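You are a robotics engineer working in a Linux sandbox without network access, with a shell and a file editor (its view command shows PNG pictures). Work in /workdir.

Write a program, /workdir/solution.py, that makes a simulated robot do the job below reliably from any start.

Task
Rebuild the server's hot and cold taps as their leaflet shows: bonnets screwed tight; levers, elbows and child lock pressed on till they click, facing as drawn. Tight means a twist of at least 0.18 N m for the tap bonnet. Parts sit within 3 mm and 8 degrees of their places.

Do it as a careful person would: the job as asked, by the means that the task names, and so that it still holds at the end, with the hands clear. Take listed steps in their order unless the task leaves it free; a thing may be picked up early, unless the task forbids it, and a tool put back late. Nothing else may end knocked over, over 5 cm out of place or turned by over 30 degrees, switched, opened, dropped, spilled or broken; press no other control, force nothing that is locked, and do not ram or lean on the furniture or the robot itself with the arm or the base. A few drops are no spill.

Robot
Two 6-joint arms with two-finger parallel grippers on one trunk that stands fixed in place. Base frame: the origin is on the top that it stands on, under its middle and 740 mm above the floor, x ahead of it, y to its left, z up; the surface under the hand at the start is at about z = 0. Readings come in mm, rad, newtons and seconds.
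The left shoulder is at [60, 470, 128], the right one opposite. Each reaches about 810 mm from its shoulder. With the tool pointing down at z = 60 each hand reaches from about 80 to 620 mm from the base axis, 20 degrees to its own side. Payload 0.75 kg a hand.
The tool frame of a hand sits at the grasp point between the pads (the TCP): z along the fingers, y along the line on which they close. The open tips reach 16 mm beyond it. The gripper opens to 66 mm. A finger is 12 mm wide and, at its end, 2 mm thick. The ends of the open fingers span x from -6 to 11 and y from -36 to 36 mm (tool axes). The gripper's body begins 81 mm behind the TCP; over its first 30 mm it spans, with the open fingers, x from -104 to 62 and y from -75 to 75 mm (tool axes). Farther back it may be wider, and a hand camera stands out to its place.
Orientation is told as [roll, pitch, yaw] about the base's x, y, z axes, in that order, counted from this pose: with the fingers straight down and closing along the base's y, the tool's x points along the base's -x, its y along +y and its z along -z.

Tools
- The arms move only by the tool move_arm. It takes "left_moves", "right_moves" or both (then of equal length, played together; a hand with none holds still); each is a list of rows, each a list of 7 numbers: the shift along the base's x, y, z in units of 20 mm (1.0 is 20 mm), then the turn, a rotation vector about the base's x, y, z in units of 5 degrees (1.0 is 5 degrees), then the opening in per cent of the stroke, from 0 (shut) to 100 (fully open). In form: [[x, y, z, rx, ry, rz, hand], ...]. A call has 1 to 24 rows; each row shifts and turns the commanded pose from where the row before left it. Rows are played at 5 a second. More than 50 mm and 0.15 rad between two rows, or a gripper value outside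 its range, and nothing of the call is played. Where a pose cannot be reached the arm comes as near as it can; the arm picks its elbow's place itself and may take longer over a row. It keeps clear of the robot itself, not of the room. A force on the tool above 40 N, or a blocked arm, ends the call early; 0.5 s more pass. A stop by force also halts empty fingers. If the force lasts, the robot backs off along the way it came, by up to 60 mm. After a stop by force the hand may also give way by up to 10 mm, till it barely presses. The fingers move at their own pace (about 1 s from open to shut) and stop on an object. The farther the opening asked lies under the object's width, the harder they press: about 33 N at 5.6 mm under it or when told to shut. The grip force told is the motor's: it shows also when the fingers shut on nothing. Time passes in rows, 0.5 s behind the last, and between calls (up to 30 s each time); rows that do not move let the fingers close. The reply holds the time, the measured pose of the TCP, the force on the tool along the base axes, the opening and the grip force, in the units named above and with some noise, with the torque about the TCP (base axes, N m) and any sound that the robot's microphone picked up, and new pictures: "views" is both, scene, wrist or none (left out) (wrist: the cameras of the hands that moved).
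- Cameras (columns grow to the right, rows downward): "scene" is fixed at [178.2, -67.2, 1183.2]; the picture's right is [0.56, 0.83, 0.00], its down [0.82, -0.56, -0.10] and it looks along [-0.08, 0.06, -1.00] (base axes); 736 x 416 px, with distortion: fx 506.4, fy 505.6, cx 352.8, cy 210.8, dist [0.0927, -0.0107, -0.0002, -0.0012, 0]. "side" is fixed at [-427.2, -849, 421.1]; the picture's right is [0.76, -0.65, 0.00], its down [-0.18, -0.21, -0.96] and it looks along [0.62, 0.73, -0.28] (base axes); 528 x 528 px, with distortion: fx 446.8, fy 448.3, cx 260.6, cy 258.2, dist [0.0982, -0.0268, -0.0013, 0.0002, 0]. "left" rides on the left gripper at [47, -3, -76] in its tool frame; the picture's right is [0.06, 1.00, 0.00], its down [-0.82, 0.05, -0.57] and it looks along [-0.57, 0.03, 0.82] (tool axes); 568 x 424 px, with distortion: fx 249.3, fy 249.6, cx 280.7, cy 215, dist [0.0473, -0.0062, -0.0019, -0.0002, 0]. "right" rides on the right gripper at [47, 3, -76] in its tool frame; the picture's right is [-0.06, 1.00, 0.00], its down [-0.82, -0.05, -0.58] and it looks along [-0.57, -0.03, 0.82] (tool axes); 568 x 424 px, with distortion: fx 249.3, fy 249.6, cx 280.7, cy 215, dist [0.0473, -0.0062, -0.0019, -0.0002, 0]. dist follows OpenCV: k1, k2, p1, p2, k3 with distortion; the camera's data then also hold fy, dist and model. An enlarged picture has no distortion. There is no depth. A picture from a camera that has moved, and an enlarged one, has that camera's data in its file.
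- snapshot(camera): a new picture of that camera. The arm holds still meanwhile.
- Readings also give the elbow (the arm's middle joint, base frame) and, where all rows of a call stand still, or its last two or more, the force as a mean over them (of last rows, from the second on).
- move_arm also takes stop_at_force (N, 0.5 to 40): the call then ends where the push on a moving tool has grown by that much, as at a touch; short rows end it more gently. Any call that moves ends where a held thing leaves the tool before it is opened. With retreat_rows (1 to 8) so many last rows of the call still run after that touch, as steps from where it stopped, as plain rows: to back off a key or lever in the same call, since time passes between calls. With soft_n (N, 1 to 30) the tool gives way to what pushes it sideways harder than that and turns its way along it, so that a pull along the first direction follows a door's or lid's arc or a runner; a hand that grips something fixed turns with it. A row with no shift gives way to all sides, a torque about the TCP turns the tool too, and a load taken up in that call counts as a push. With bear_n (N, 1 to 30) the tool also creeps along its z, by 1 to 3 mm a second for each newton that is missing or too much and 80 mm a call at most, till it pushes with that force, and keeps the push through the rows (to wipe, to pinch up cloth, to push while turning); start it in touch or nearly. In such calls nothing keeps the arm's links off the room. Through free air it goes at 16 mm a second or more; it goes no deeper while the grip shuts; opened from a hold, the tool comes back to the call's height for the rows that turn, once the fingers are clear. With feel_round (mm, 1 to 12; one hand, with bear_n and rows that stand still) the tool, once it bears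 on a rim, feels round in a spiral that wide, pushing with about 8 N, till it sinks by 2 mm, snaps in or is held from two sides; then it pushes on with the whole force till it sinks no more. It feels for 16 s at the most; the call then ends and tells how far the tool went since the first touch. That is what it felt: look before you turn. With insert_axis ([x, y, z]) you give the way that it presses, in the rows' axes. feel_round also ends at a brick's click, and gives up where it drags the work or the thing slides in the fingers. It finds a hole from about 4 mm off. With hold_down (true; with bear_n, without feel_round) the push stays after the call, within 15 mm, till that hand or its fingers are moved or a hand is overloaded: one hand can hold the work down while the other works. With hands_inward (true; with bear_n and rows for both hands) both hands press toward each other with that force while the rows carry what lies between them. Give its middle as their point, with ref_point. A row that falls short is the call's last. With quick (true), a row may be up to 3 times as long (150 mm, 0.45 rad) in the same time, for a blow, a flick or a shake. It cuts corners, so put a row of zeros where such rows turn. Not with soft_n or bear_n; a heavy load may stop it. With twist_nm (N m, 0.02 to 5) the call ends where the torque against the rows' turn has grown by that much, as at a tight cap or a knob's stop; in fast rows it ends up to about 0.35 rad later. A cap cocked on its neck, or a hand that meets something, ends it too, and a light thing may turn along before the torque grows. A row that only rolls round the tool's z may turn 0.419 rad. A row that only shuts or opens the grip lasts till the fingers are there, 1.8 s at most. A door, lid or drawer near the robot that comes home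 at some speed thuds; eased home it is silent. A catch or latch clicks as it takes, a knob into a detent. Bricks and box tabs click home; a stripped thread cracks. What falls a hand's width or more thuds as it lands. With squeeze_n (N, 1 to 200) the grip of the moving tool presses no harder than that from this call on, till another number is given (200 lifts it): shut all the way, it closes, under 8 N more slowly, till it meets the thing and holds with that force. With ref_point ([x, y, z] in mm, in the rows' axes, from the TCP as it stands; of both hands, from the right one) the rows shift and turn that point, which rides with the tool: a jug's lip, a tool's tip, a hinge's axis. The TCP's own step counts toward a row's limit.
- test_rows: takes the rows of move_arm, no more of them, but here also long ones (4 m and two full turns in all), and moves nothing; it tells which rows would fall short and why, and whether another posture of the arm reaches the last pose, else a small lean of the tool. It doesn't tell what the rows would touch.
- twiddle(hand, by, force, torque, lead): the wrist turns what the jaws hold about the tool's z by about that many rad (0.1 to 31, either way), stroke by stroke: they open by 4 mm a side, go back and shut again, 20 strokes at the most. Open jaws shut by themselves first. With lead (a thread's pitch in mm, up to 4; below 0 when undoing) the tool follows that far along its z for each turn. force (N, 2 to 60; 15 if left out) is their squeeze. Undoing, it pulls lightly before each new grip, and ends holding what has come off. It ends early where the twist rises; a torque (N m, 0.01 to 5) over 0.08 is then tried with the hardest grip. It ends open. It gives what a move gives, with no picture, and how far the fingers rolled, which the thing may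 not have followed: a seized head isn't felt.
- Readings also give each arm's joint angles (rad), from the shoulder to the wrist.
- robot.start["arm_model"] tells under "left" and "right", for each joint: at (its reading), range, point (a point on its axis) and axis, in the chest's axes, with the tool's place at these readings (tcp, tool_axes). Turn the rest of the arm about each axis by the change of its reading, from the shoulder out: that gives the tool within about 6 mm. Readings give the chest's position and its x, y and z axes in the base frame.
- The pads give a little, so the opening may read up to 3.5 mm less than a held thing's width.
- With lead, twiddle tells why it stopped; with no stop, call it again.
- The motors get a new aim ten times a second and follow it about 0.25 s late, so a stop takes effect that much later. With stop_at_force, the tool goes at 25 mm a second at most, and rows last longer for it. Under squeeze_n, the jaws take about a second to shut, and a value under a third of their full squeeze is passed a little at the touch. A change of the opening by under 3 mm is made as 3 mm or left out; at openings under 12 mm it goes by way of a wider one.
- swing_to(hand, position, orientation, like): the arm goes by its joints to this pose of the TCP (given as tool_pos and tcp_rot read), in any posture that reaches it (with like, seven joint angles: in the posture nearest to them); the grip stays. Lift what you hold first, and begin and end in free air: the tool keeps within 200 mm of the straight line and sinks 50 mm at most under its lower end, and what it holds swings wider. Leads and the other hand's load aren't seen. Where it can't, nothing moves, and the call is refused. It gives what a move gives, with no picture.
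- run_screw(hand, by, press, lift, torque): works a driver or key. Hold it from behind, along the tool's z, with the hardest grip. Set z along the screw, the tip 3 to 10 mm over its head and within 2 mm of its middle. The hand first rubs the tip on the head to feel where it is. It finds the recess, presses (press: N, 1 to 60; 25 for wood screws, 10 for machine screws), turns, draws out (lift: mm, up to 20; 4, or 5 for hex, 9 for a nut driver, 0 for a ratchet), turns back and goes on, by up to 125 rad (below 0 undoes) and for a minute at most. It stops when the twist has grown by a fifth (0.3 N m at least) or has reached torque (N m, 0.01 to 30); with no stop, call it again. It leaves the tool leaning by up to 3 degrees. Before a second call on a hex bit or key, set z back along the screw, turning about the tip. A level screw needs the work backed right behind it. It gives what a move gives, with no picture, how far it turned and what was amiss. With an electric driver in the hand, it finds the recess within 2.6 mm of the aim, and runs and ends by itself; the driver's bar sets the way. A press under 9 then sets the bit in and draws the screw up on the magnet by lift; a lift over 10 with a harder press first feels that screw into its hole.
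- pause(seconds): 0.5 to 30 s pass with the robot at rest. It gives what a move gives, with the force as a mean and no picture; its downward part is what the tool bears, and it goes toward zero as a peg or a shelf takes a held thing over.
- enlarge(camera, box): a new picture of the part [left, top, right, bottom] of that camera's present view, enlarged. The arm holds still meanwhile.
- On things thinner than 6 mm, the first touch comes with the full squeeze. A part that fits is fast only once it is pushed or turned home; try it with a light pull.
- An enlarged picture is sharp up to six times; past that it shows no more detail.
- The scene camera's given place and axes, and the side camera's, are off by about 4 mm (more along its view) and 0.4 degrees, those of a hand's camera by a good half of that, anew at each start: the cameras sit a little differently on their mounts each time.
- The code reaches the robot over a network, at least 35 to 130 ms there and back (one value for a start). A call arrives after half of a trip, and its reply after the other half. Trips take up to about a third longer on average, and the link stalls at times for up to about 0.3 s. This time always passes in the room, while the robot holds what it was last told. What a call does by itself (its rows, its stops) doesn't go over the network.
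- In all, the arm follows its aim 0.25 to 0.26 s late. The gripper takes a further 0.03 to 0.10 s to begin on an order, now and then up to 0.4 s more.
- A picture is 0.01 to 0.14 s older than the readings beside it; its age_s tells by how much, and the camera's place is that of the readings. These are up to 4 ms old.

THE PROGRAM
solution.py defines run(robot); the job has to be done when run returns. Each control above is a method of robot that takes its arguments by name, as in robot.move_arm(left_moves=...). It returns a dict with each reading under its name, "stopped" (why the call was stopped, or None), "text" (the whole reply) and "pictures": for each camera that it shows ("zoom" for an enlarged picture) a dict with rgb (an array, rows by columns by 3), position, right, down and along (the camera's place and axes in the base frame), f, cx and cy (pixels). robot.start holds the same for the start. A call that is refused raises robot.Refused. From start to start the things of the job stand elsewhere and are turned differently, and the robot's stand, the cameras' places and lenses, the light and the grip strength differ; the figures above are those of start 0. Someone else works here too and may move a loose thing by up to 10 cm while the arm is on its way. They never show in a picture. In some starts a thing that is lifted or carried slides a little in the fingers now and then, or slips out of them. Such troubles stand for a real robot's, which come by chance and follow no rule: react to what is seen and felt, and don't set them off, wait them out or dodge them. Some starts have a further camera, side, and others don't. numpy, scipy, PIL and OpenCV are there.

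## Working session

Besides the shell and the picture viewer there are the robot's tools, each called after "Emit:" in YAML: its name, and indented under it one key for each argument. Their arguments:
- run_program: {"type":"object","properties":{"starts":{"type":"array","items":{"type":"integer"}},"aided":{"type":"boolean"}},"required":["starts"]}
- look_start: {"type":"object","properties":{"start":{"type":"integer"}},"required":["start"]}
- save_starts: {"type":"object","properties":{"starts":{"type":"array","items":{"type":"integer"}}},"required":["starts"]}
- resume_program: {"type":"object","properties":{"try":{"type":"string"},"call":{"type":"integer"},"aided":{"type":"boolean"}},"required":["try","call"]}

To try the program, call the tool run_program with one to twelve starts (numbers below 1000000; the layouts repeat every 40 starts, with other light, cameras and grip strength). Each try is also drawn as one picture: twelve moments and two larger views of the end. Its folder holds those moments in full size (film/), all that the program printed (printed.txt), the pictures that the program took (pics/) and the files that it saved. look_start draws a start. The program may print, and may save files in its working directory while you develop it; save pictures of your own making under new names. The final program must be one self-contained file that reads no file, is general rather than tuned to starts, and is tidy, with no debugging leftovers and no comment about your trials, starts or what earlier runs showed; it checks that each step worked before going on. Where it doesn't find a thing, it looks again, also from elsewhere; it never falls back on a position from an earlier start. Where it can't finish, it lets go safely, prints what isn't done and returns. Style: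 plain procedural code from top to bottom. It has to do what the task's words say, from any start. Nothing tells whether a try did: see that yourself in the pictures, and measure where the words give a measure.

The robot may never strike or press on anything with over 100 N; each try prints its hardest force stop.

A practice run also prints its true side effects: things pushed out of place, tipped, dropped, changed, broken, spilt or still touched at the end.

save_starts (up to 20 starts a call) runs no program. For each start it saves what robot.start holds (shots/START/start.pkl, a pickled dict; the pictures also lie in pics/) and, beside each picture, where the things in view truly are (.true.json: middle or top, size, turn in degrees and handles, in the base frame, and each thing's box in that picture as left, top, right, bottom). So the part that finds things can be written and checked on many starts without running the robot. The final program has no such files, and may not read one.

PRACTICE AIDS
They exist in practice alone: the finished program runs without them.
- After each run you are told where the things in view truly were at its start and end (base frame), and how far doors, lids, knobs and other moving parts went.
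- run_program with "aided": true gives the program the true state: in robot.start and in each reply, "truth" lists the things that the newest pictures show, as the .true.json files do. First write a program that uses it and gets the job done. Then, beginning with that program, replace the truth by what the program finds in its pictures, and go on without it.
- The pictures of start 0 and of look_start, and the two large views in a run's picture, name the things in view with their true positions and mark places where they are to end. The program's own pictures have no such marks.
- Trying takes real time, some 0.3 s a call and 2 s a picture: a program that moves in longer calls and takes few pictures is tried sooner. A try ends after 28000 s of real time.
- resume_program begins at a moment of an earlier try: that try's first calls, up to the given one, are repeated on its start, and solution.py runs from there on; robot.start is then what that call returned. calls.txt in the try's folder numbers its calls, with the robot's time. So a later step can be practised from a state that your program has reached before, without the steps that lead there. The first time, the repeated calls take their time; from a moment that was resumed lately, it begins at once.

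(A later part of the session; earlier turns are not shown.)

View /workdir/tmp/a.png

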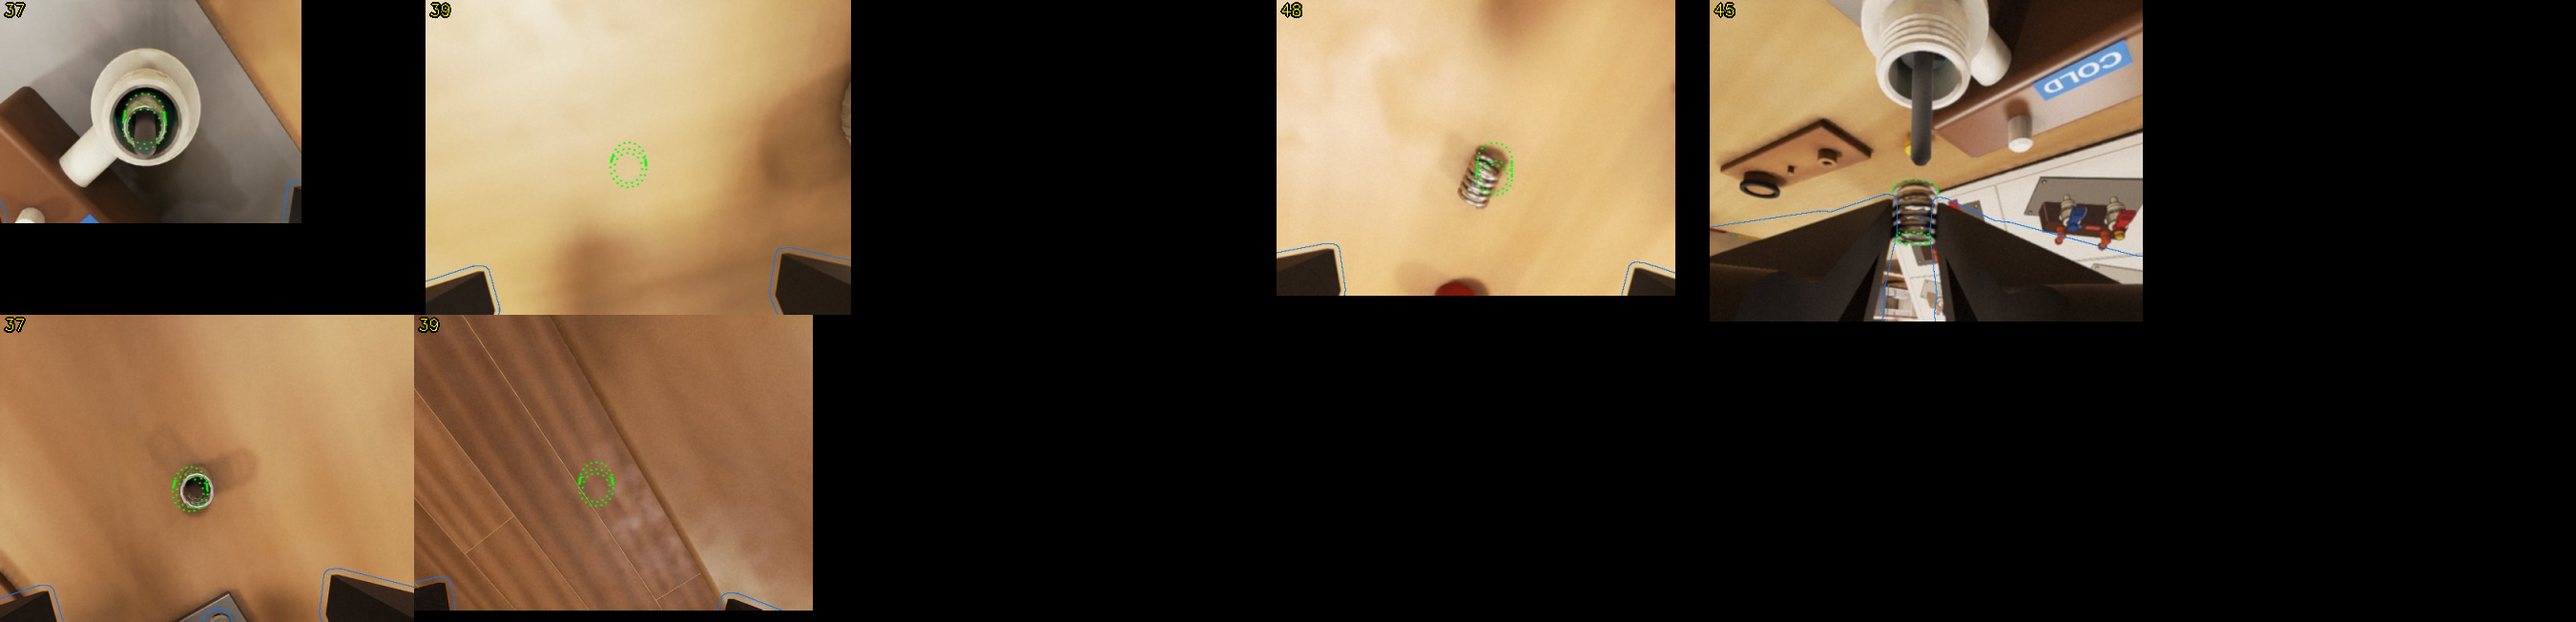

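```bash
cd /workdir && wc -l src/*.py main.py && cat src/a_*.py src/b_*.py src/c_*.py
```

```text
   213 src/a_geometry.py
   165 src/b_models.py
   193 src/c_vision.py
   204 src/d_arms.py
   111 src/e_room.py
    90 src/f_calibration.py
   227 src/g_finding.py
   230 src/h_planning.py
   139 src/i_searching.py
   267 src/j_handling.py
   240 src/k_fastening.py
    84 src/l_job.py
  2163 main.py
  4326 total
"""Rebuilds the server's hot and cold taps as their leaflet shows.

Things are located by fitting their outlines to the edges in pictures. The tap unit itself
serves to calibrate both arms. Lengths are in mm; a pose is a 4 x 4 matrix in the base frame.
"""
from types import SimpleNamespace as Record

import cv2
import numpy as np
from scipy.optimize import least_squares
from scipy.spatial.transform import Rotation

inv = np.linalg.inv
norm = np.linalg.norm


# ---------------------------------------------------------------------------------- geometry

def unit(v):
    v = np.asarray(v, float)
    return v / np.maximum(norm(v, axis=-1, keepdims=True), 1e-12)


def pose_of(axes, place):
    pose = np.zeros(np.shape(axes)[:-2] + (4, 4))
    pose[..., :3, :3], pose[..., :3, 3], pose[..., 3, 3] = axes, place, 1
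    return pose


def frame(place=(0, 0, 0), degrees=(0, 0, 0)):
    """The pose at a place, turned by a rotation vector in degrees."""
    return pose_of(Rotation.from_rotvec(np.radians(degrees)).as_matrix(), place)


def swing(point, degrees):
    """The turn about a point."""
    return frame(point, degrees) @ frame(-np.asarray(point))


def motion(six):
    """The pose for a shift and a rotation vector in rad."""
    return pose_of(Rotation.from_rotvec(six[..., 3:]).as_matrix(), six[..., :3])


def six_of(pose):
    turn = Rotation.from_matrix(pose[..., :3, :3]).as_rotvec()
    return np.concatenate([pose[..., :3, 3], turn], -1)


def apply(pose, points):
    return np.asarray(points, float) @ pose[:3, :3].T + pose[:3, 3]


def lifted(pose, height):
    return frame((0, 0, height)) @ pose


def angle_between(a, b):
    return np.degrees(np.arccos(np.clip(np.sum(unit(a) * unit(b), -1), -1, 1)))


def heading(v):
    return np.degrees(np.arctan2(v[1], v[0]))


# ------------------------------------------------------------------------------------ shapes
# A shape is a list of pieces: turned bodies, boxes and drawn lines.

def turned(profile, rings=(), bore=(), at=np.eye(4)):
    """A body about z. Profile, visible rings and bore are lists of (height, radius)."""
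    profile = np.array(profile, float)
    low, high, radius = profile[0, 0], profile[-1, 0], profile[:, 1].max()
    return Record(form="turned", at=at, profile=profile, rings=rings, bore=np.array(bore, float),
                  middle=np.array([0, 0, (low + high) / 2]),
                  half=np.array([radius, radius, (high - low) / 2]))


def box(half, at, rounding=0.0):
    return Record(form="box", at=at, middle=np.zeros(3), half=np.array(half, float),
                  rounding=rounding)


def drawn(points):
    return Record(form="drawn", at=np.eye(4), points=np.array(points, float))


def placed(shape, pose):
    return [Record(**{**vars(piece), "at": pose @ piece.at}) for piece in shape]


def solid(shape):
    return [piece for piece in shape if piece.form != "drawn"]


def middle_of(shape):
    corners = np.vstack([apply(p.at, p.middle + p.half * np.array([[1], [-1]]))
                         for p in solid(shape)])
    return (corners.min(0) + corners.max(0)) / 2


def hull_points(piece):
    """Points whose convex hull is the piece, with some more along its length."""
    if piece.form == "box":
        steps = np.linspace(-1, 1, 4)
        return apply(piece.at, piece.half * np.stack(np.meshgrid(*[steps] * 3), -1).reshape(-1, 3))
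    z = np.r_[piece.profile[:, 0], np.linspace(*piece.profile[[0, -1], 0], 5)][:, None]
    r, a = np.interp(z, *piece.profile.T), np.radians(np.arange(0, 360, 15))
    return apply(piece.at, np.stack([r * np.cos(a), r * np.sin(a), z + 0 * a], -1).reshape(-1, 3))


def heights_of(shape, pose):
    z = apply(pose, np.vstack([hull_points(piece) for piece in solid(shape)]))[:, 2]
    return z.min(), z.max()


def inner_points(shape):
    points = []
    for piece in solid(shape):
        steps = np.stack(np.meshgrid(*[np.linspace(-0.85, 0.85, 6)] * 3), -1).reshape(-1, 3)
        grid = apply(piece.at, piece.middle + piece.half * steps)
        points.append(grid[encloses(piece, grid)])
    return np.vstack(points)


def covering_balls(shape, margin):
    """Balls (x, y, z, radius, margin) in a row along each piece."""
    balls = []
    for piece in solid(shape):
        wide = piece.half[0] if piece.form == "turned" else norm(piece.half[:2])
        count = int(piece.half[2] / wide) + 1
        step = piece.half[2] / count
        for z in step * np.arange(1 - count, count, 2):
            balls.append([*apply(piece.at, piece.middle + [0, 0, z]), np.hypot(wide, step), margin])
    return balls


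def round_about(point, radius):
    return point + radius * np.vstack([np.eye(3), -np.eye(3)])


def encloses(piece, points, skin=0.15):
    p = apply(inv(piece.at), points)
    if piece.form == "box":
        return distance_to(piece, points) < -skin
    z, r = p[..., 2], np.hypot(p[..., 0], p[..., 1])
    wall = np.minimum(np.interp(z - skin, *piece.profile.T), np.interp(z + skin, *piece.profile.T))
    inside = (np.abs(z - piece.middle[2]) < piece.half[2] - skin) & (r < wall - skin)
    return inside & (r > np.interp(z, *piece.bore.T) + skin) if len(piece.bore) else inside


def distance_to(piece, points):
    """Signed distance to a box, or to the cylinder round a turned body."""
    p = np.abs(apply(inv(piece.at), points) - piece.middle)
    if piece.form == "box":
        d = p - (piece.half - piece.rounding)
        return norm(np.maximum(d, 0), axis=-1) + np.minimum(d.max(-1), 0) - piece.rounding
    side, end = np.hypot(p[..., 0], p[..., 1]) - piece.half[0], p[..., 2] - piece.half[2]
    outside = np.hypot(np.maximum(side, 0), np.maximum(end, 0))
    return outside + np.minimum(np.maximum(side, end), 0)


def along_line(a, b, step):
    count = max(1, int(norm(b - a) / step))
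    share = (np.arange(count) + 0.5)[:, None] / count
    return a + (b - a) * share, np.tile(unit(b - a), (count, 1))


def edges_of(piece, eye, step):
    """Points and directions along the edges that a piece shows to an eye."""
    eye = apply(inv(piece.at), eye)
    found = [(np.zeros((0, 3)), np.zeros((0, 3)))]
    if piece.form == "drawn":
        found += [along_line(a, b, step) for a, b in zip(piece.points, piece.points[1:])]
    elif piece.form == "turned":
        for z, r in piece.rings:
            a = np.linspace(0, 2 * np.pi, max(10, int(2 * np.pi * r / step)), endpoint=False)
            c, s = np.cos(a), np.sin(a)
            found.append((np.c_[r * c, r * s, z + 0 * a], np.c_[-s, c, 0 * a]))
        for (z0, r0), (z1, r1) in zip(piece.profile, piece.profile[1:]):
            cosine = (r0 + (r1 - r0) * (eye[2] - z0) / (z1 - z0)) / max(norm(eye[:2]), 1e-6)
            if z1 - z0 > 1.2 and abs(cosine) < 1:
                for a in np.arctan2(eye[1], eye[0]) + np.arccos(cosine) * np.array([1, -1]):
                    out = np.array([np.cos(a), np.sin(a), 0])
                    found.append(along_line(out * r0 + [0, 0, z0], out * r1 + [0, 0, z1], step))
    else:
        core = np.diag(piece.half - piece.rounding)
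        for i in range(3):
            for a, b in ((1, 1), (1, -1), (-1, 1), (-1, -1)):
                u, v = a * core[(i + 1) % 3], b * core[(i + 2) % 3]
                out = unit(np.cross(core[i], u + v - eye))
                out *= np.sign(out @ (unit(u) + unit(v)))
                if piece.rounding == 0 or min(out @ u, out @ v) >= 0:
                    middle = u + v + piece.rounding * out
                    found.append(along_line(middle - core[i], middle + core[i], step))
    points, directions = (np.vstack(x) for x in zip(*found))
    return apply(piece.at, points), directions @ piece.at[:3, :3].T


def hidden_by(shape, points, eye):
    rays = unit(eye - points)
    hidden = np.zeros(len(points), bool)
    for piece in solid(shape):
        to_middle = apply(piece.at, piece.middle) - points
        nearest = np.sum(to_middle * rays, 1)
        chord = np.sqrt(np.maximum(piece.half @ piece.half - np.sum(to_middle ** 2, 1)
                                   + nearest ** 2, 0))
        ask = ~hidden & (chord > 0) & (nearest + chord > 0.4)
        first, last = np.maximum(nearest - chord, 0.4)[ask], (nearest + chord)[ask]
        steps = first[:, None] + (last - first)[:, None] * np.linspace(0, 1, 30) ** 1.5
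        samples = points[ask, None] + rays[ask, None] * steps[..., None]
        hidden[ask] = encloses(piece, samples).any(1)
    return hidden


# -------------------------------------------------------------------------------- the things
# The tap unit's frame lies on the top between the taps, with x toward the manifold and y toward
# the hot tap. A part's frame lies in the middle of its underside, turned as when it is fitted.

HOT, COLD = 1, -1
TAP_Y, POST_X, RIM_Z, MANIFOLD_Z = 48.0, 62.0, 82.0, 63.9
PEDESTAL = np.array([48.0, 0, 18])
COIL_PITCH = 2.9


def tap_unit():
    shape = [box((19.9, 84.85, 29.95), frame((59.9, 0, 33.95)), 5.5),
             box((64.3, 114.3, 2), frame((28.3, 0, 2)), 0.5)]
    for side in (HOT, COLD):
        y = side * TAP_Y
        label = [(45.7, 3.8), (58, 3.8), (58, 34.2), (45.7, 34.2), (45.7, 3.8)]
        shape += [
            turned([(21.5, 5.84), (34.5, 7.6)], [(21.5, 5.84)], (), frame((0, y, 0))),
            turned([(34.5, 7.6), (44, 15.17), (62.1, 15.17)], [(44, 15.17)],
                   [(49.9, -1), (50, 10.27)], frame((0, y, 0))),
            turned([(62.15, 19.12), (65.05, 19.12)], [(62.15, 19.12), (65.05, 19.12)],
                   [(0, 10.27)], frame((0, y, 0))),
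            turned([(65.05, 13.82), (81.2, 13.82), (RIM_Z, 13)], [(80.6, 10.27)],
                   [(80.6, 10.27), (RIM_Z, 11.5)], frame((0, y, 0))),
            turned([(MANIFOLD_Z, 5.08), (74.3, 5.08)], [(MANIFOLD_Z, 5.08)], (),
                   frame((POST_X, y, 0))),
            turned([(13, 7.6), (40, 7.6)], [(40, 7.6)], (), frame((0, y, 50.75), (0, 90, 0))),
            drawn([(a, side * b, MANIFOLD_Z) for a, b in label])]
        shape += [turned([(4, 4.44), (5, 4.44)], [(5, 4.44)], (), frame((x, side * 104.25, 0)))
                  for x in (-26.35, 82.7)]
    return shape


def lever_shape(with_peg):
    shape = [turned([(0, 11), (18.8, 11)], [(0, 11), (18.8, 11)]),
             box((12, 8.95, 5.25), frame((-21, 0, 5.2)), 1.4),
             box((11.8, 12.9, 5.35), frame((-40.05, 0, 5.15)), 3.6)]
    return shape + [turned([(18.8, 3), (24.8, 3), (25.8, 2)], [(25.8, 2)])] * with_peg


def elbow_shape():
    outlet = frame((0, 0, 20.5), (0, 90, 0))
    return [turned([(0.35, 8.95), (25, 8.95), (28, 5.9)], [(0.35, 8.95), (14, 8.95), (28, 5.9)],
                   [(14, 6), (14.1, -1)]),
            turned([(7, 6.2), (28.5, 6.2)], [(28.5, 6.2)], (), outlet),
            turned([(19.85, 8.9), (22, 8.9)], [(19.85, 8.9), (22, 8.9)], (), outlet)]


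UNIT = tap_unit()
UNIT_MIDDLE = frame((30, 0, 50))

SHAPES = {
    "cup": [turned([(0, 8.4), (1.55, 9.93), (19.5, 9.93), (20, 9.5)],
                   [(1.55, 9.93), (6.15, 9.93), (19.5, 9.93), (20, 4.8), (18.45, 3.26)],
                   [(5.9, -1), (6, 3.26), (18.45, 3.26), (20, 4.8)])],
    "stem": [turned([(0, 3), (14.1, 3)], [(0, 3)]),
             turned([(14.1, 7), (16.7, 7)], [(14.1, 7), (16.7, 7)]),
             turned([(16.7, 3), (50.8, 3), (52, 1.8)], [(52, 1.8)])],
    "spring": [turned([(0.7, 6.5), (15, 6.5)], [(0.7, 6.5), (15, 6.5), (15, 5.05)], [(0, 5.05)])],
    "ring": [turned([(0.5, 18.4), (4.6, 18.4)], [(0.5, 18.4), (4.6, 18.4), (4.5, 14.05), (0.5, 14.05)],
                    [(0, 14.05)])],
    "bonnet": [turned([(0.4, 18.7), (19.5, 18.7), (19.6, 18.5), (22.4, 18.5)],
                      [(0.4, 18.7), (22.3, 18.5), (22.4, 4.05), (0.4, 14.8)],
                      [(19, 14.5), (19.1, 4.05)])],
    "elbow": elbow_shape(),
    "red lever": lever_shape(True),
    "blue lever": lever_shape(False),
    "block": [box((75, 28, 4), frame((0, 0, 4))),
              turned([(8, 16), (18, 16)], [(8, 16), (18, 16)], (), frame((48, 0, 0))),
              turned([(8, 3.5), (16, 3.5)], [(16, 3.5)]),
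              turned([(8, 8.5), (18, 8.5)], [(8, 8.5), (18, 8.5), (18, 3.5)], (), frame((-48, 0, 0)))],
    "leaflet": [box((1, 210, 152), frame((76, 0, 132), (0, 30, 0)))],
    "lock": [turned([(0.1, 9), (11.6, 9), (13.6, 7)], [(0.1, 9), (11.6, 9), (13.6, 7), (0, 4.3)],
                    [(8.5, 3.3), (8.6, -1)])],
}

# The edge of a finger near its tip as the hand's camera sees it; y counts from the pad.
FINGER_EDGE = np.array([(13.35, 13.05, -9.35), (8.42, 1.65, 15.97), (8.72, 0, 15.06),
                        (-1.09, -0.1, 14.85), (-10.05, 2.43, -9.35)])
# Cuts through a finger: z, least and greatest x, inner and outer y.
FINGER_CUTS = np.array([(15.5, -1.1, 8.6, 0, 2), (-9.35, -10.05, 13.35, 2.4, 13.05),
                        (-35, -22.5, 22, 4.8, 23), (-50, -30, 30, 6, 28), (-78, -22, 22, 8, 28)])


def finger_points(points, width):
    return [(points + [0, width / 2, 0]) * [1, side, 1] for side in (1, -1)]


def hand_balls(width):
    """Balls (x, y, z, radius, margin) in the tool frame that cover the hand."""
    balls = []
    for z in (14.6, 12, 8.5, 4, -2, -9, -18, -30, -45, -64):
        low, high, inner, outer = (np.interp(-z, -FINGER_CUTS[:, 0], c) for c in FINGER_CUTS.T[1:])
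        r = (outer - inner) / 2
        for x in np.linspace(low + r, high - r, 3):
            balls += [(x, side * (width / 2 + inner + r), z, r, (15 - z) / 25) for side in (1, -1)]
    balls += [(x, y, -90, 14, 4) for x in (-12, 12) for y in np.linspace(-64, 64, 8)]
    balls += [(x, y, z, 16, 5) for x, z in ((-92, -110), (-71, -123)) for y in (-8, 8)]
    balls += [(51, 0, -82, 12, 4), (33, 0, -84, 8, 4), (-45, 0, -122, 16, 5), (-8, 0, -115, 28, 5),
              (0, 0, -150, 32, 6), (0, 0, -195, 42, 8)]
    return np.array(balls)


PINCH, TIP = np.array([3.7, 0, 14.0]), np.array([3.7, 0, 16.0])
UPRIGHT, LYING, INVERTED = (0, 0, 0), (0, 90, 0), (180, 0, 0)
ANY_HUE = (-180, 540)


def hold(point, width, turns=range(0, 360, 15), axis=(0, 0, 1), cost=0.0, aside=0.0):
    """Frames in a part, with y along the line on which the fingers close, and its width there."""
    frames = [frame(point, np.multiply(axis, turn)) @ frame((0, aside, 0)) for turn in turns]
    return Record(frames=frames, width=width, cost=cost)


def kind(sides, colour, rests, holds, seat, mouth, let_go, squeeze, **more):
    """colour: one or more ranges of its lightness, chroma and hue.
    rests: the ways it can rest on a top, as turns about its x, y and z; the usual ones lead.
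    seat, mouth, let_go: its underside's height when home, at the first touch and when released.
    clear: the height from which it has to come straight down.
    stir, lead: the circling and the offset toward the camera with which it is put in.
    lean: the most that the tool may lean while it is put in.
    cant: how the tool is tipped for that, so that a finger inside it keeps off the stem.
    opens: how much the fingers open to let it go.
    top: the height on it where it is pressed home, and the fingers' opening for that.
    """
    usual = dict(usual=1, x=0.0, round=True, soft=False, clear=mouth, stir=0.6, lead=0.0, lean=30,
                 cant=np.eye(4), opens=8, top=None, grey=ANY_HUE in colour)
    return Record(sides=sides, colour=np.reshape(colour, (-1, 3, 2)), rests=rests, holds=holds, seat=seat,
                  mouth=mouth, let_go=let_go, squeeze=squeeze, **{**usual, **more})


def lever_kind(side, colour, tilt):
    return kind([side], colour, [UPRIGHT, (180, -tilt, 0), (90, 0, -2.5), (-90, 0, 2.5)],
                [hold((0, 0, 9), 22, (0, 180, -15, 15, 165, 195)),
                 hold((-18, 0, 5.2), 10.5, (90, -90), (1, 0, 0), 0.5)],
                95, 108.2, 99, 15, round=False, top=(18.8, 13))


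# In the leaflet's order.
KINDS = {
    "cup": kind([HOT, COLD], [(15, 101), (12, 150), (160, 215), (1, 25), (4, 150), (135, 225)],
                [UPRIGHT, LYING, INVERTED],
                [hold((0, 0, 15), 19.8)], 50, RIM_Z, 73, 5, soft=True, stir=1.2, lead=0.7),
    "stem": kind([HOT, COLD], [(0, 72), (0, 19), ANY_HUE], [UPRIGHT, (0, 96.7, 0)],
                 [hold((0, 0, 32), 6), hold((0, 0, 45), 6, cost=0.5)], 56, 70, 60, 10, clear=RIM_Z,
                 lean=60),
    "spring": kind([HOT, COLD], [(0, 101), (0, 24), ANY_HUE], [UPRIGHT, LYING],
                   [hold((0, 0, 9.5), 12.6)], 72.7, 108, 90, 8, usual=2, lean=60),
    "ring": kind([HOT, COLD], [(0, 55), (0, 15), ANY_HUE], [UPRIGHT],
                 [hold((0, 0, 2.8), 5.3, aside=15.75)], 66, 84, 82.3, 10, clear=108, opens=3, stir=0,
                 cant=swing(PINCH - [0, 15.75, 0], (6, 0, 0))),
    "bonnet": kind([HOT, COLD], [(55, 101), (0, 21), ANY_HUE], [UPRIGHT, LYING, INVERTED],
                   [hold((0, 0, 12), 37)], 71, 88, 78, 12, clear=108),
    "elbow": kind([HOT, COLD], [(15, 90), (46, 150), (39, 68)],
                  [(90, 0, -5.3), (-90, 0, 5.3), UPRIGHT],
                  [hold((0, 0, 15), 18, (0, 180)), hold((9.9, 0, 20.35), 37.8, (90, 270), cost=2),
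                   hold((0, 0, 14), 28, (90, -90), (1, 0, 0), 2)],
                  64, 76, 67, 6, usual=2, x=POST_X, round=False, soft=True, top=(28, 0)),
    "red lever": lever_kind(HOT, [(15, 95), (22, 150), (5, 43)], 18),
    "blue lever": lever_kind(COLD, [(10, 101), (11, 150), (240, 305)], 12.5),
    "lock": kind([HOT], [(45, 101), (14, 150), (88, 120), (30, 101), (48, 150), (70, 120)],
                 [UPRIGHT, LYING, INVERTED], [hold((0, 0, 6.5), 18)], 114, 121, 117, 12,
                 top=(13.6, 0)),
}

# ---------------------------------------------------------------------------------- pictures

def camera_pose(picture):
    u, _, v = np.linalg.svd(np.array([picture["right"], picture["down"], picture["along"]]).T)
    return pose_of(u @ v, picture["position"])


def shrunk(picture, f):
    """A picture with no longer a focal length than f: its edges are crisper, its grain is less."""
    share = min(f / picture["f"], 1.0)
    rgb = cv2.resize(picture["rgb"], None, fx=share, fy=share, interpolation=cv2.INTER_AREA)
    centre = {key: (picture[key] + 0.5) * share - 0.5 for key in ("cx", "cy")}
    return {**picture, **centre, "rgb": rgb, "f": picture["f"] * share}


def make_view(picture, pose=None):
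    """An undistorted picture in Lab colours, with its camera and a mask of what to ignore."""
    rgb, f = picture["rgb"], picture["f"]
    centre = np.array([picture["cx"], picture["cy"]])
    mask = np.zeros(rgb.shape[:2], np.uint8)
    if "dist" in picture:
        given = np.array([[f, 0, centre[0]], [0, picture.get("fy", f), centre[1]], [0, 0, 1]])
        square = np.array([[f, 0, centre[0]], [0, f, centre[1]], [0, 0, 1]])
        x, y = cv2.initUndistortRectifyMap(given, np.array(picture["dist"], float), None, square,
                                           rgb.shape[1::-1], cv2.CV_32FC1)
        rgb = cv2.remap(rgb, x, y, cv2.INTER_LINEAR, None, cv2.BORDER_REPLICATE)
        mask = cv2.remap(mask, x, y, cv2.INTER_NEAREST, None, cv2.BORDER_CONSTANT, 1)
    smooth = cv2.GaussianBlur(rgb.astype(np.float32) / 255, (0, 0), 0.8)
    return Record(rgb=rgb, lab=cv2.cvtColor(smooth, cv2.COLOR_RGB2Lab), f=f, centre=centre,
                  pose=camera_pose(picture) if pose is None else pose, size=rgb.shape[1::-1],
                  mask=mask, responses={})


def pixels(view, points):
    p = apply(inv(view.pose), points)
    return p[..., :2] / np.maximum(p[..., 2:], 1.0) * view.f + view.centre


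def on_plane(view, pixel, height):
    """Where the ray through a pixel meets a level plane."""
    ray = view.pose[:3, :3] @ np.r_[(np.asarray(pixel) - view.centre) / view.f, 1]
    return view.pose[:3, 3] + ray * (height - view.pose[2, 3]) / min(ray[2], -1e-3)


def in_sight(view, points):
    u = pixels(view, points)
    seen = (u > 3).all(1) & (u < np.array(view.size) - 4).all(1)
    seen[seen] = view.mask[u[seen, 1].astype(int), u[seen, 0].astype(int)] == 0
    return seen


def mask_out(view, points, margin):
    """Ignores the convex hull of some points, widened by a margin in pixels."""
    hull = cv2.convexHull(np.clip(pixels(view, points), -9000, 9000).astype(np.int32))
    cv2.fillConvexPoly(view.mask, hull, 1)
    cv2.polylines(view.mask, [hull], True, 1, 2 * int(np.ceil(margin)) + 1)


def outline(view, shape, pose, step, screens=()):
    """The visible edge points of a shape and their directions, in the shape's frame."""
    eye = apply(inv(pose), view.pose[:3, 3])
    points, directions = (np.vstack(x) for x in zip(*(edges_of(p, eye, step) for p in shape)))
    seen = in_sight(view, apply(pose, points))
    seen[seen] = ~hidden_by(shape + placed(screens, inv(pose)), points[seen], eye)
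    return points[seen], directions[seen]


def pixel_normals(view, pose, points, directions):
    u = pixels(view, apply(pose, points))
    t = unit(pixels(view, apply(pose, points + 0.05 * directions)) - u)
    return u, np.c_[-t[:, 1], t[:, 0]]


def nearest_edges(view, u, normals, width):
    """For each pixel the offset along its normal to the likeliest edge, and a weight."""
    pitch = max(0.5, width / 5)
    offsets = np.arange(-16, 17) * pitch
    image = view.lab if pitch < 1.3 else cv2.GaussianBlur(view.lab, (0, 0), 0.6 * pitch)
    profile = 0
    for aside in (-1.5, 0, 1.5):
        start = u + aside * np.c_[normals[:, 1], -normals[:, 0]]
        at = (start[:, None] + offsets[:, None] * normals[:, None]).astype(np.float32)
        profile += cv2.remap(image, at, None, cv2.INTER_LINEAR, None, cv2.BORDER_REPLICATE) / 3
    slope = norm(profile[:, 2:] - profile[:, :-2], axis=2) / (2 * min(pitch, 1.3))
    before, here, after, offsets = slope[:, :-2], slope[:, 1:-1], slope[:, 2:], offsets[2:-2]
    score = (here >= before) * (here >= after) * np.minimum(here, 12)
    score = score * np.exp(-0.5 * (offsets / (1.5 * width)) ** 2)
    best = np.arange(len(u)), score.argmax(1)
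    a, b, c = before[best], here[best], after[best]
    fine = np.clip(0.5 * (a - c) / np.minimum(a - 2 * b + c, -1e-6), -0.5, 0.5)
    return offsets[best[1]] + pitch * fine, (score[best] > 0) * b ** 2 / (b ** 2 + 1.5 ** 2)


def fit(view, shape, pose, about, spread, start=None, widths=(6, 4, 2.5, 1.5, 1, 1), step=1.0,
        screens=()):
    """Moves a shape from its expected pose till its outline lies on the picture's edges.

    The spread (3 x mm, 3 x degrees) tells how well that pose is known, along and round the axes
    of the frame `about`. The quality is the share of the outline that found an edge.
    """
    local = inv(about) @ pose
    shape = placed(shape, local)
    now = about if start is None else start @ inv(local)
    prior = np.diag(np.r_[spread[:3], np.radians(spread[3:])] ** -2.0)
    for i, width in enumerate(widths):
        if i % 2 == 0 or i == len(widths) - 1:
            points, directions = outline(view, shape, now, step, screens)
        if len(points) < 8:
            return Record(pose=pose, quality=0.0, count=0, covariance=inv(prior))
        u, normals = pixel_normals(view, now, points, directions)
        offset, weight = nearest_edges(view, u, normals, width)
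        seen_from = inv(view.pose) @ now
        p = apply(seen_from, points)
        pull = np.c_[normals, -np.sum(normals * p[:, :2], 1) / p[:, 2]] * view.f / p[:, 2:]
        pull = pull @ seen_from[:3, :3]
        jacobian = np.c_[pull, np.cross(points, pull)]
        so_far, x = six_of(inv(about) @ now), np.zeros(6)
        for scale in (width, width, width / 2, width / 2, width / 2):
            w = weight / (1 + ((offset - jacobian @ x) / scale) ** 2) ** 2 / (2 * width ** 2)
            information = jacobian.T @ (jacobian * w[:, None]) + prior
            x = np.linalg.solve(information, jacobian.T @ (w * offset) - prior @ so_far)
        now = now @ motion(x)
    quality = float(np.mean(weight * np.exp(-0.5 * (offset - jacobian @ x) ** 2)))
    return Record(pose=now @ local, quality=quality, count=len(points),
                  covariance=inv(information))


def edge_responses(view, shrink):
    """How much each pixel of the shrunk picture looks like an edge, for eight directions."""
    if shrink not in view.responses:
        image = cv2.resize(view.lab, None, fx=1 / shrink, fy=1 / shrink,
                           interpolation=cv2.INTER_AREA)
        gx, gy = cv2.Sobel(image, -1, 1, 0) / 8, cv2.Sobel(image, -1, 0, 1) / 8
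        xx, xy, yy = (gx * gx).sum(2), (gx * gy).sum(2), (gy * gy).sum(2)
        layers = []
        for a in np.arange(8) * np.pi / 8:
            c, s = float(np.cos(a)), float(np.sin(a))
            energy = np.maximum(c * c * xx + 2 * c * s * xy + s * s * yy, 0)
            r = (energy / (xx + yy + 1e-6)) ** 4 * energy / (energy + 9)
            layers.append(cv2.GaussianBlur(r, (0, 0), 0.9) - 0.7 * cv2.GaussianBlur(r, (0, 0), 5))
        view.responses[shrink] = np.array(layers)
    return view.responses[shrink]


def best_shift(view, shape, pose, reach, shrink, step, screens=()):
    """Slides an outline over the picture by up to `reach` pixels: best score and its shift."""
    points, directions = outline(view, shape, pose, step, screens)
    if len(points) < 8:
        return 0.0, np.zeros(2)
    u, normals = pixel_normals(view, pose, points, directions)
    n = int(reach / shrink) + 1
    padded = np.pad(edge_responses(view, shrink), ((0, 0), (n, n + 1), (n, n + 1)))
    layer = np.round(np.arctan2(normals[:, 1], normals[:, 0]) / np.pi * 8).astype(int) % 8
    corner = np.round((u + 0.5) / shrink - 0.5).astype(int)
    score = sum(padded[k, y:y + 2 * n + 1, x:x + 2 * n + 1] for k, (x, y) in zip(layer, corner))
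    y, x = np.unravel_index(score.argmax(), score.shape)
    return float(score.max()) / (len(points) + 10), shrink * np.array([x - n, y - n], float)


def swung(view, pose, point, shift):
    """A pose turned about the camera so that a point of it moves by some pixels."""
    eye = view.pose[:3, 3]
    ray = view.pose[:3, :3] @ np.r_[(pixels(view, point) + shift - view.centre) / view.f, 1]
    turn = np.degrees(np.cross(unit(point - eye), unit(ray)))
    return swing(eye, turn) @ pose


def slid(view, pose, point, shift):
    """A pose shifted level so that a point of it moves by some pixels."""
    return frame(on_plane(view, pixels(view, point) + shift, point[2]) - point) @ pose



def scale_at(view, point):
    """Pixels to the mm."""
    return view.f / max(apply(inv(view.pose), point)[2], 30.0)


def locate(view, shape, poses, reach, grain, spread, screens=(), keep=2):
    """The best fit of a shape within some reach of any of some poses; grain is the search's step."""
    centre, trials = middle_of(shape), []
    for pose in poses:
        middle = apply(pose, centre)
        scale = scale_at(view, middle)
        shrink = int(np.clip(round(grain * scale), 1, 6))
        score, shift = best_shift(view, shape, pose, reach * scale, shrink, 1.5 * grain, screens)
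        trials.append((score, slid(view, pose, middle, shift), shrink))
    trials.sort(key=lambda trial: -trial[0])
    fits = [fit(view, shape, pose, frame(apply(pose, centre)), spread, None,
                np.maximum(shrink * np.array([2, 1.5, 1, 0.6, 0, 0]), 1), grain, screens)
            for _, pose, shrink in trials[:keep]]
    return max(fits, key=lambda found: found.quality)
```

```bash
cd /workdir && cat src/d_*.py src/e_*.py
```

```text
# -------------------------------------------------------------------------------------- arms
# Joint angles q are the true ones, counted alike for both arms; a reading is q - offsets.

HANDS = ("left", "right")
FINGERS_DOWN = np.diag([-1.0, 1.0, -1.0])
LOWEST = np.array([-2.4, -1.6, 0.3, -2.3, 0.3, -2.9])
HIGHEST = np.array([2.4, 1.17, 2.85, 2.3, 2.12, 2.9])
FRICTION = np.array([2.2, 3.5, 7.0, 1.5, 2.5, 2.0]) / 1000
STROKE = 66.0


def read_pose(reply, hand):
    axes = Rotation.from_euler("xyz", reply[hand + "_tcp_rot"]).as_matrix() @ FINGERS_DOWN
    return pose_of(axes, reply[hand + "_tool_pos"])


def arm_links(arm, q):
    """The tool's pose, the elbow and the wrist for one or many sets of joint angles."""
    yaw, rise = q[..., 0], q[..., 1] + arm.bend
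    elbow = arm.shoulder + arm.upper * np.stack(
        [np.cos(yaw) * np.sin(rise), np.sin(yaw) * np.sin(rise), np.cos(rise)], -1)
    forearm = Rotation.from_euler("ZY", np.stack([yaw, q[..., 1] + q[..., 2] - np.pi / 2], -1))
    wrist = elbow + arm.fore * forearm.apply([1, 0, 0])
    axes = (forearm * Rotation.from_euler("XYX", q[..., 3:])).as_matrix()
    axes = axes[..., [2, 1, 0]] * [-1, 1, 1]
    return pose_of(axes, wrist + arm.tool * axes[..., 2]), elbow, wrist


def tool_pose(arm, q):
    return arm_links(arm, q)[0]


def joints_for(arm, pose):
    """Joint angles for one or many poses; too far a pose gets the arm stretched straight."""
    wrist = pose[..., :3, 3] - arm.tool * pose[..., :3, 2] - arm.shoulder
    far = norm(wrist, axis=-1)
    upper, fore = arm.upper, arm.fore
    at_shoulder = np.arccos(np.clip((far ** 2 + upper ** 2 - fore ** 2) / (2 * far * upper), -1, 1))
    at_elbow = np.arccos(np.clip((upper ** 2 + fore ** 2 - far ** 2) / (2 * upper * fore), -1, 1))
    yaw = np.arctan2(wrist[..., 1], wrist[..., 0])
    shoulder = np.arccos(wrist[..., 2] / far) - at_shoulder - arm.bend
    elbow = np.pi - at_elbow + arm.bend
    forearm = Rotation.from_euler("ZY", np.stack([yaw, shoulder + elbow - np.pi / 2], -1))
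    hand = Rotation.from_matrix((pose[..., :3, :3] * [-1, 1, 1])[..., [2, 1, 0]])
    return np.concatenate([np.stack([yaw, shoulder, elbow], -1),
                           (forearm.inv() * hand).as_euler("XYX")], -1)


def in_range(arm, q):
    q = q - arm.offsets
    return ((q > LOWEST) & (q < HIGHEST)).all(-1)


def make_arm(start, hand):
    model = start["arm_model"][hand]
    shoulder, elbow, wrist = np.array(model["point"])[[1, 3, 5]]
    upper = elbow - shoulder
    out = np.cross(model["axis"][1], [0, 0, 1])
    picture = start["pictures"][hand]
    read = read_pose(start, hand)
    arm = Record(hand=hand, side=np.sign(shoulder[1]),
                 shoulder=shoulder + np.round(start["chest position"]), upper=norm(upper),
                 bend=np.arctan2(upper @ out, upper[2]) - model["at"][1],
                 fore=norm(wrist - elbow), tool=norm(model["tcp"] - wrist),
                 offsets=np.zeros(6), given_mount=inv(read) @ camera_pose(picture),
                 lens=make_view(picture), order=read, order_known=False, opening=STROKE,
                 lag=np.zeros(6))
    arm.mount = arm.given_mount
    return arm


def take_readings(job, reply):
    job.reply = reply
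    for arm in job.arms:
        arm.q = joints_for(arm, read_pose(reply, arm.hand)) + arm.offsets
        arm.pose = tool_pose(arm, arm.q)
        arm.width = reply[arm.hand + "_width"]
    return reply


def drag(arm, q):
    """How far the joints' orders lie beyond them: a part for weight, and a part for friction."""
    pose, _, wrist = arm_links(arm, q)
    wrist, tool = (norm(p[..., :2] - arm.shoulder[:2], axis=-1) for p in (wrist, pose[..., :3, 3]))
    weight, friction = np.zeros(np.shape(q)), np.zeros(np.shape(q)) + FRICTION
    weight[..., 1] = 0.001 - 2.45e-5 * (wrist + tool)
    weight[..., 2] = -0.0045 - 6e-5 * (tool - wrist)
    friction[..., 1] += 1.6e-5 * (wrist + tool)
    return weight + arm.lag, friction


def orders_for(arm, path):
    """Joint orders that lead along a path although each joint sticks within a band of friction."""
    orders, rest, sense = [], arm.q, np.zeros(6)
    for q, weight, friction in zip(path, *drag(arm, np.array(path))):
        moves = np.abs(q - rest) > 7e-4
        sense = np.where(moves, np.sign(q - rest), sense)
        rest = np.where(moves, q, rest)
        orders.append(q - arm.offsets + weight + sense * friction)
    return np.array(orders), sense


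def play(job, arm, poses, **options):
    """Orders a run of poses, one a row. Tells whether it was played to its end."""
    rows, last = [], arm.order
    for pose in poses:
        shift = pose[:3, 3] - last[:3, 3]
        turn = Rotation.from_matrix(pose[:3, :3] @ last[:3, :3].T).as_rotvec()
        count = int(max(norm(shift) / 48, norm(turn) / 0.145)) + 1
        row = np.r_[shift / 20 / count, np.degrees(turn) / 5 / count, arm.opening / STROKE * 100]
        rows += [[float(x) for x in row]] * count
        last = pose
    for first in range(0, len(rows), 24):
        reply = job.robot.move_arm(**{arm.hand + "_moves": rows[first:first + 24]}, **options)
        take_readings(job, reply)
        job.clicks += "snap" in reply["text"]
        if reply["stopped"] or "out of reach" in reply["text"]:
            arm.order, arm.order_known = resting_order(arm), False
            if "commanded pose is now the measured one" in reply["text"]:
                arm.order = read_pose(reply, arm.hand)
            return False
    arm.order = last
    return True


def resting_order(arm):
    return tool_pose(arm, arm.q - arm.offsets + drag(arm, arm.q)[0])


def renew_order(job, arm):
    """After a stop the ordered pose is known only roughly. In free air, this sets it anew."""
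    order = resting_order(arm)
    angles = Rotation.from_matrix(order[:3, :3] @ FINGERS_DOWN).as_euler("xyz")
    try:
        take_readings(job, job.robot.swing_to(
            hand=arm.hand, position=order[:3, 3].tolist(), orientation=angles.tolist(),
            like=job.reply[arm.hand + "_joint angles"]))
        arm.order, arm.order_known = order, True
    except job.robot.Refused:
        pass


def follow(job, arm, path, free=True, **options):
    """Moves through a list of joint angles, one a row."""
    orders, sense = orders_for(arm, path)
    done = play(job, arm, tool_pose(arm, orders), **options)
    if done and free:
        arm.lag = np.clip(arm.lag + 0.35 * np.abs(sense) * (path[-1] - arm.q), -0.03, 0.03)
    return done


def straight(start, goal, step, degrees=7.0):
    """Poses along the straight line, without its start."""
    shift = goal[:3, 3] - start[:3, 3]
    turn = Rotation.from_matrix(goal[:3, :3] @ start[:3, :3].T).as_rotvec()
    count = int(max(norm(shift) / step, np.degrees(norm(turn)) / degrees)) + 1
    share = np.arange(1, count + 1)[:, None] / count
    return pose_of(Rotation.from_rotvec(turn * share).as_matrix() @ start[:3, :3],
                   start[:3, 3] + shift * share)


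def glide(job, arm, goal, step=15.0, **options):
    """Moves the tool straight to a pose."""
    return follow(job, arm, joints_for(arm, straight(arm.pose, goal, step)), **options)


def set_grip(job, arm, opening, **options):
    arm.opening = float(np.clip(opening, 0, STROKE))
    return play(job, arm, [resting_order(arm)], **options)


def shut(job, arm, squeeze):
    """Shuts the fingers and waits till they hold."""
    set_grip(job, arm, 0, squeeze_n=squeeze)
    for _ in range(3):
        if job.reply[arm.hand + "_gripper_force"] < 0.6 * min(squeeze, 25):
            take_readings(job, job.robot.pause(seconds=0.6))


def hand_view(job, arm, points=None):
    """A picture from the hand's camera, enlarged as far as still shows some points."""
    lens = arm.lens
    lens.pose = arm.pose @ arm.mount
    u = np.array([(0, 0), lens.size]) if points is None else pixels(lens, points)
    view = make_view(shrunk(take_picture(job, arm.hand, lens, u, 4.0), 560), lens.pose)
    for cuts in (FINGER_CUTS[:2], FINGER_CUTS[1:3], FINGER_CUTS[2:4]):
        corners = np.array([(c[i], c[j], c[0]) for c in cuts for i in (1, 2) for j in (3, 4)])
        for finger in finger_points(corners, arm.width):
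            mask_out(view, apply(arm.pose, finger), 2 + view.f / (150 if cuts[0, 0] > 0 else 50))
    return view


def take_picture(job, camera, lens, u, most):
    """The part of a camera's view that holds the pixels u."""
    size = np.array(lens.size, float)
    low, high = np.clip(u.min(0), 0, size), np.clip(u.max(0), 0, size)
    share = max(((high - low) / size).max(), 1 / most)
    if share > 0.9:
        return job.robot.snapshot(camera=camera)["pictures"][camera]
    corner = np.clip((low + high - share * size) / 2, 0, size - share * size)
    window = [int(round(x)) for x in np.r_[corner, corner + share * size]]
    return job.robot.enlarge(camera=camera, box=window)["pictures"]["zoom"]


# ---------------------------------------------------------------------------- keeping clear

def robot_body(job):
    pieces = [turned([(0, 48), (62, 48)]), turned([(62, 38), (105, 38)]),
              turned([(0, 22), (700, 22)], at=frame((0, 0, 95), (0, -20, 0)))]
    for arm in job.arms:
        foot = frame(arm.shoulder * [1, 1, 0])
        pieces += placed([turned([(0, 103), (22, 103)]), turned([(22, 68), (165, 68)]),
                          box((60, 60, 28), frame((-125, 0, 28)))], foot)
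    return pieces


def obstacles(job, without=()):
    """Pieces that the arms keep clear of, each with its margin."""
    found = [(piece, 8.0) for piece in robot_body(job)]
    if job.unit is not None:
        found += [(piece, 0.5) for piece in placed(UNIT, job.unit) if piece.form != "drawn"]
    for thing in job.things:
        if not any(thing is other for other in without):
            found += [(piece, thing.doubt) for piece in placed(SHAPES[thing.kind], thing.pose)]
    return found


def clearance(job, arm, q, width, without=(), load=()):
    """The least room round hand, forearm and load, less the margins, for rows of joint angles."""
    poses, elbow, wrist = arm_links(arm, q)
    balls = np.vstack([hand_balls(width)] + list(load))
    centres = np.einsum("nij,mj->nmi", poses[:, :3, :3], balls[:, :3]) + poses[:, None, :3, 3]
    share = np.linspace(0.15, 1, 6)[:, None]
    centres = np.concatenate([centres, wrist[:, None] + (elbow - wrist)[:, None] * share], 1)
    radii = np.r_[balls[:, 3] + balls[:, 4], np.full(6, 48.0)]
    room = (centres[..., 2] - radii).min(1) - 0.5
    room = np.minimum(np.minimum(room, 10 * room), 30.0)
    low, high = centres.min(0), centres.max(0)
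    for piece, margin in obstacles(job, without):
        middle = apply(piece.at, piece.middle)
        near = norm(np.clip(middle, low, high) - middle, axis=1) < norm(piece.half) + radii + 20
        if near.any():
            gaps = distance_to(piece, centres[:, near]) - radii[near] - margin
            room = np.minimum(room, gaps.min(1))
    return room


def joint_line(arm, a, b, step=40.0, angle=0.125):
    """Rows that lead from one set of joint angles to another."""
    poses = tool_pose(arm, np.linspace(a, b, 9))
    length = norm(np.diff(poses[:, :3, 3], axis=0), axis=1).max() * 8
    turn = norm(six_of(inv(poses[:-1]) @ poses[1:])[:, 3:], axis=1).max() * 8
    return np.linspace(a, b, int(max(length / step, turn / angle)) + 2)[1:]


def raised(arm, q, height):
    """A posture with the tool over its present place, or drawn back, at least at some height."""
    pose = tool_pose(arm, q)
    if pose[2, 3] >= height:
        return q
    inward = unit((arm.shoulder - pose[:3, 3]) * [1, 1, 0])
    for back in np.arange(0, 200, 5.0):
        higher = joints_for(arm, frame(inward * back + [0, 0, height - pose[2, 3]]) @ pose)
        if higher[2] > min(q[2] - 0.05, 0.5):
            break
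    return np.clip(higher, LOWEST + arm.offsets, HIGHEST + arm.offsets)


def drawn_in(arm, yaw):
    """The posture in which an arm waits, high and near its shoulder."""
    return np.array([yaw, -0.42, 1.8, 0, 1.76, 0])


def travel(job, arm, goal, opening=None, load=()):
    """Goes to some joint angles over whatever stands in the way, and arrives moving down."""
    width = arm.width if opening is None else opening
    if not arm.order_known:
        renew_order(job, arm)
    ends = clearance(job, arm, np.array([arm.q, goal]), width, (), load)
    lowest = max(arm.pose[2, 3], tool_pose(arm, goal)[2, 3]) + 15
    best = None
    for height, inward in [(lowest, 0), (110, 0), (150, 0), (190, 0), (250, 0), (330, 0),
                           (190, 1), (330, 1)]:
        corners = [raised(arm, q, max(height, lowest)) for q in (arm.q, goal)]
        if inward:
            corners[1:1] = [drawn_in(arm, arm.q[0]), drawn_in(arm, goal[0])]
        corners = [arm.q] + corners + [goal]
        legs = [joint_line(arm, a, b, 12.0) for a, b in zip(corners, corners[1:])]
        rooms = [clearance(job, arm, leg, width, (), load).min() for leg in legs]
        spare = min(rooms[0] - min(ends[0] - 2, 0), rooms[-1] - min(ends[1] - 2, 0),
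                    min(rooms[1:-1]) - 14)
        if best is None or spare > best[0]:
            best = spare, corners
        if spare >= 0:
            break
    corners = best[1]
    path = [joint_line(arm, a, b) for a, b in zip(corners[:-2], corners[1:-1])
            if np.abs(a - b).max() > 1e-3]
    arm.opening = arm.opening if opening is None else opening
    return follow(job, arm, np.vstack(path + [joint_line(arm, corners[-2], goal, 20.0)]))


def park(job, arm):
    goal = drawn_in(arm, 0.3 * arm.side)
    if np.abs(arm.q - goal).max() > 0.1:
        travel(job, arm, goal)


def take_turn(job, arm):
    """Only one arm works at a time."""
    for other in job.arms:
        if other is not arm:
            park(job, other)
```

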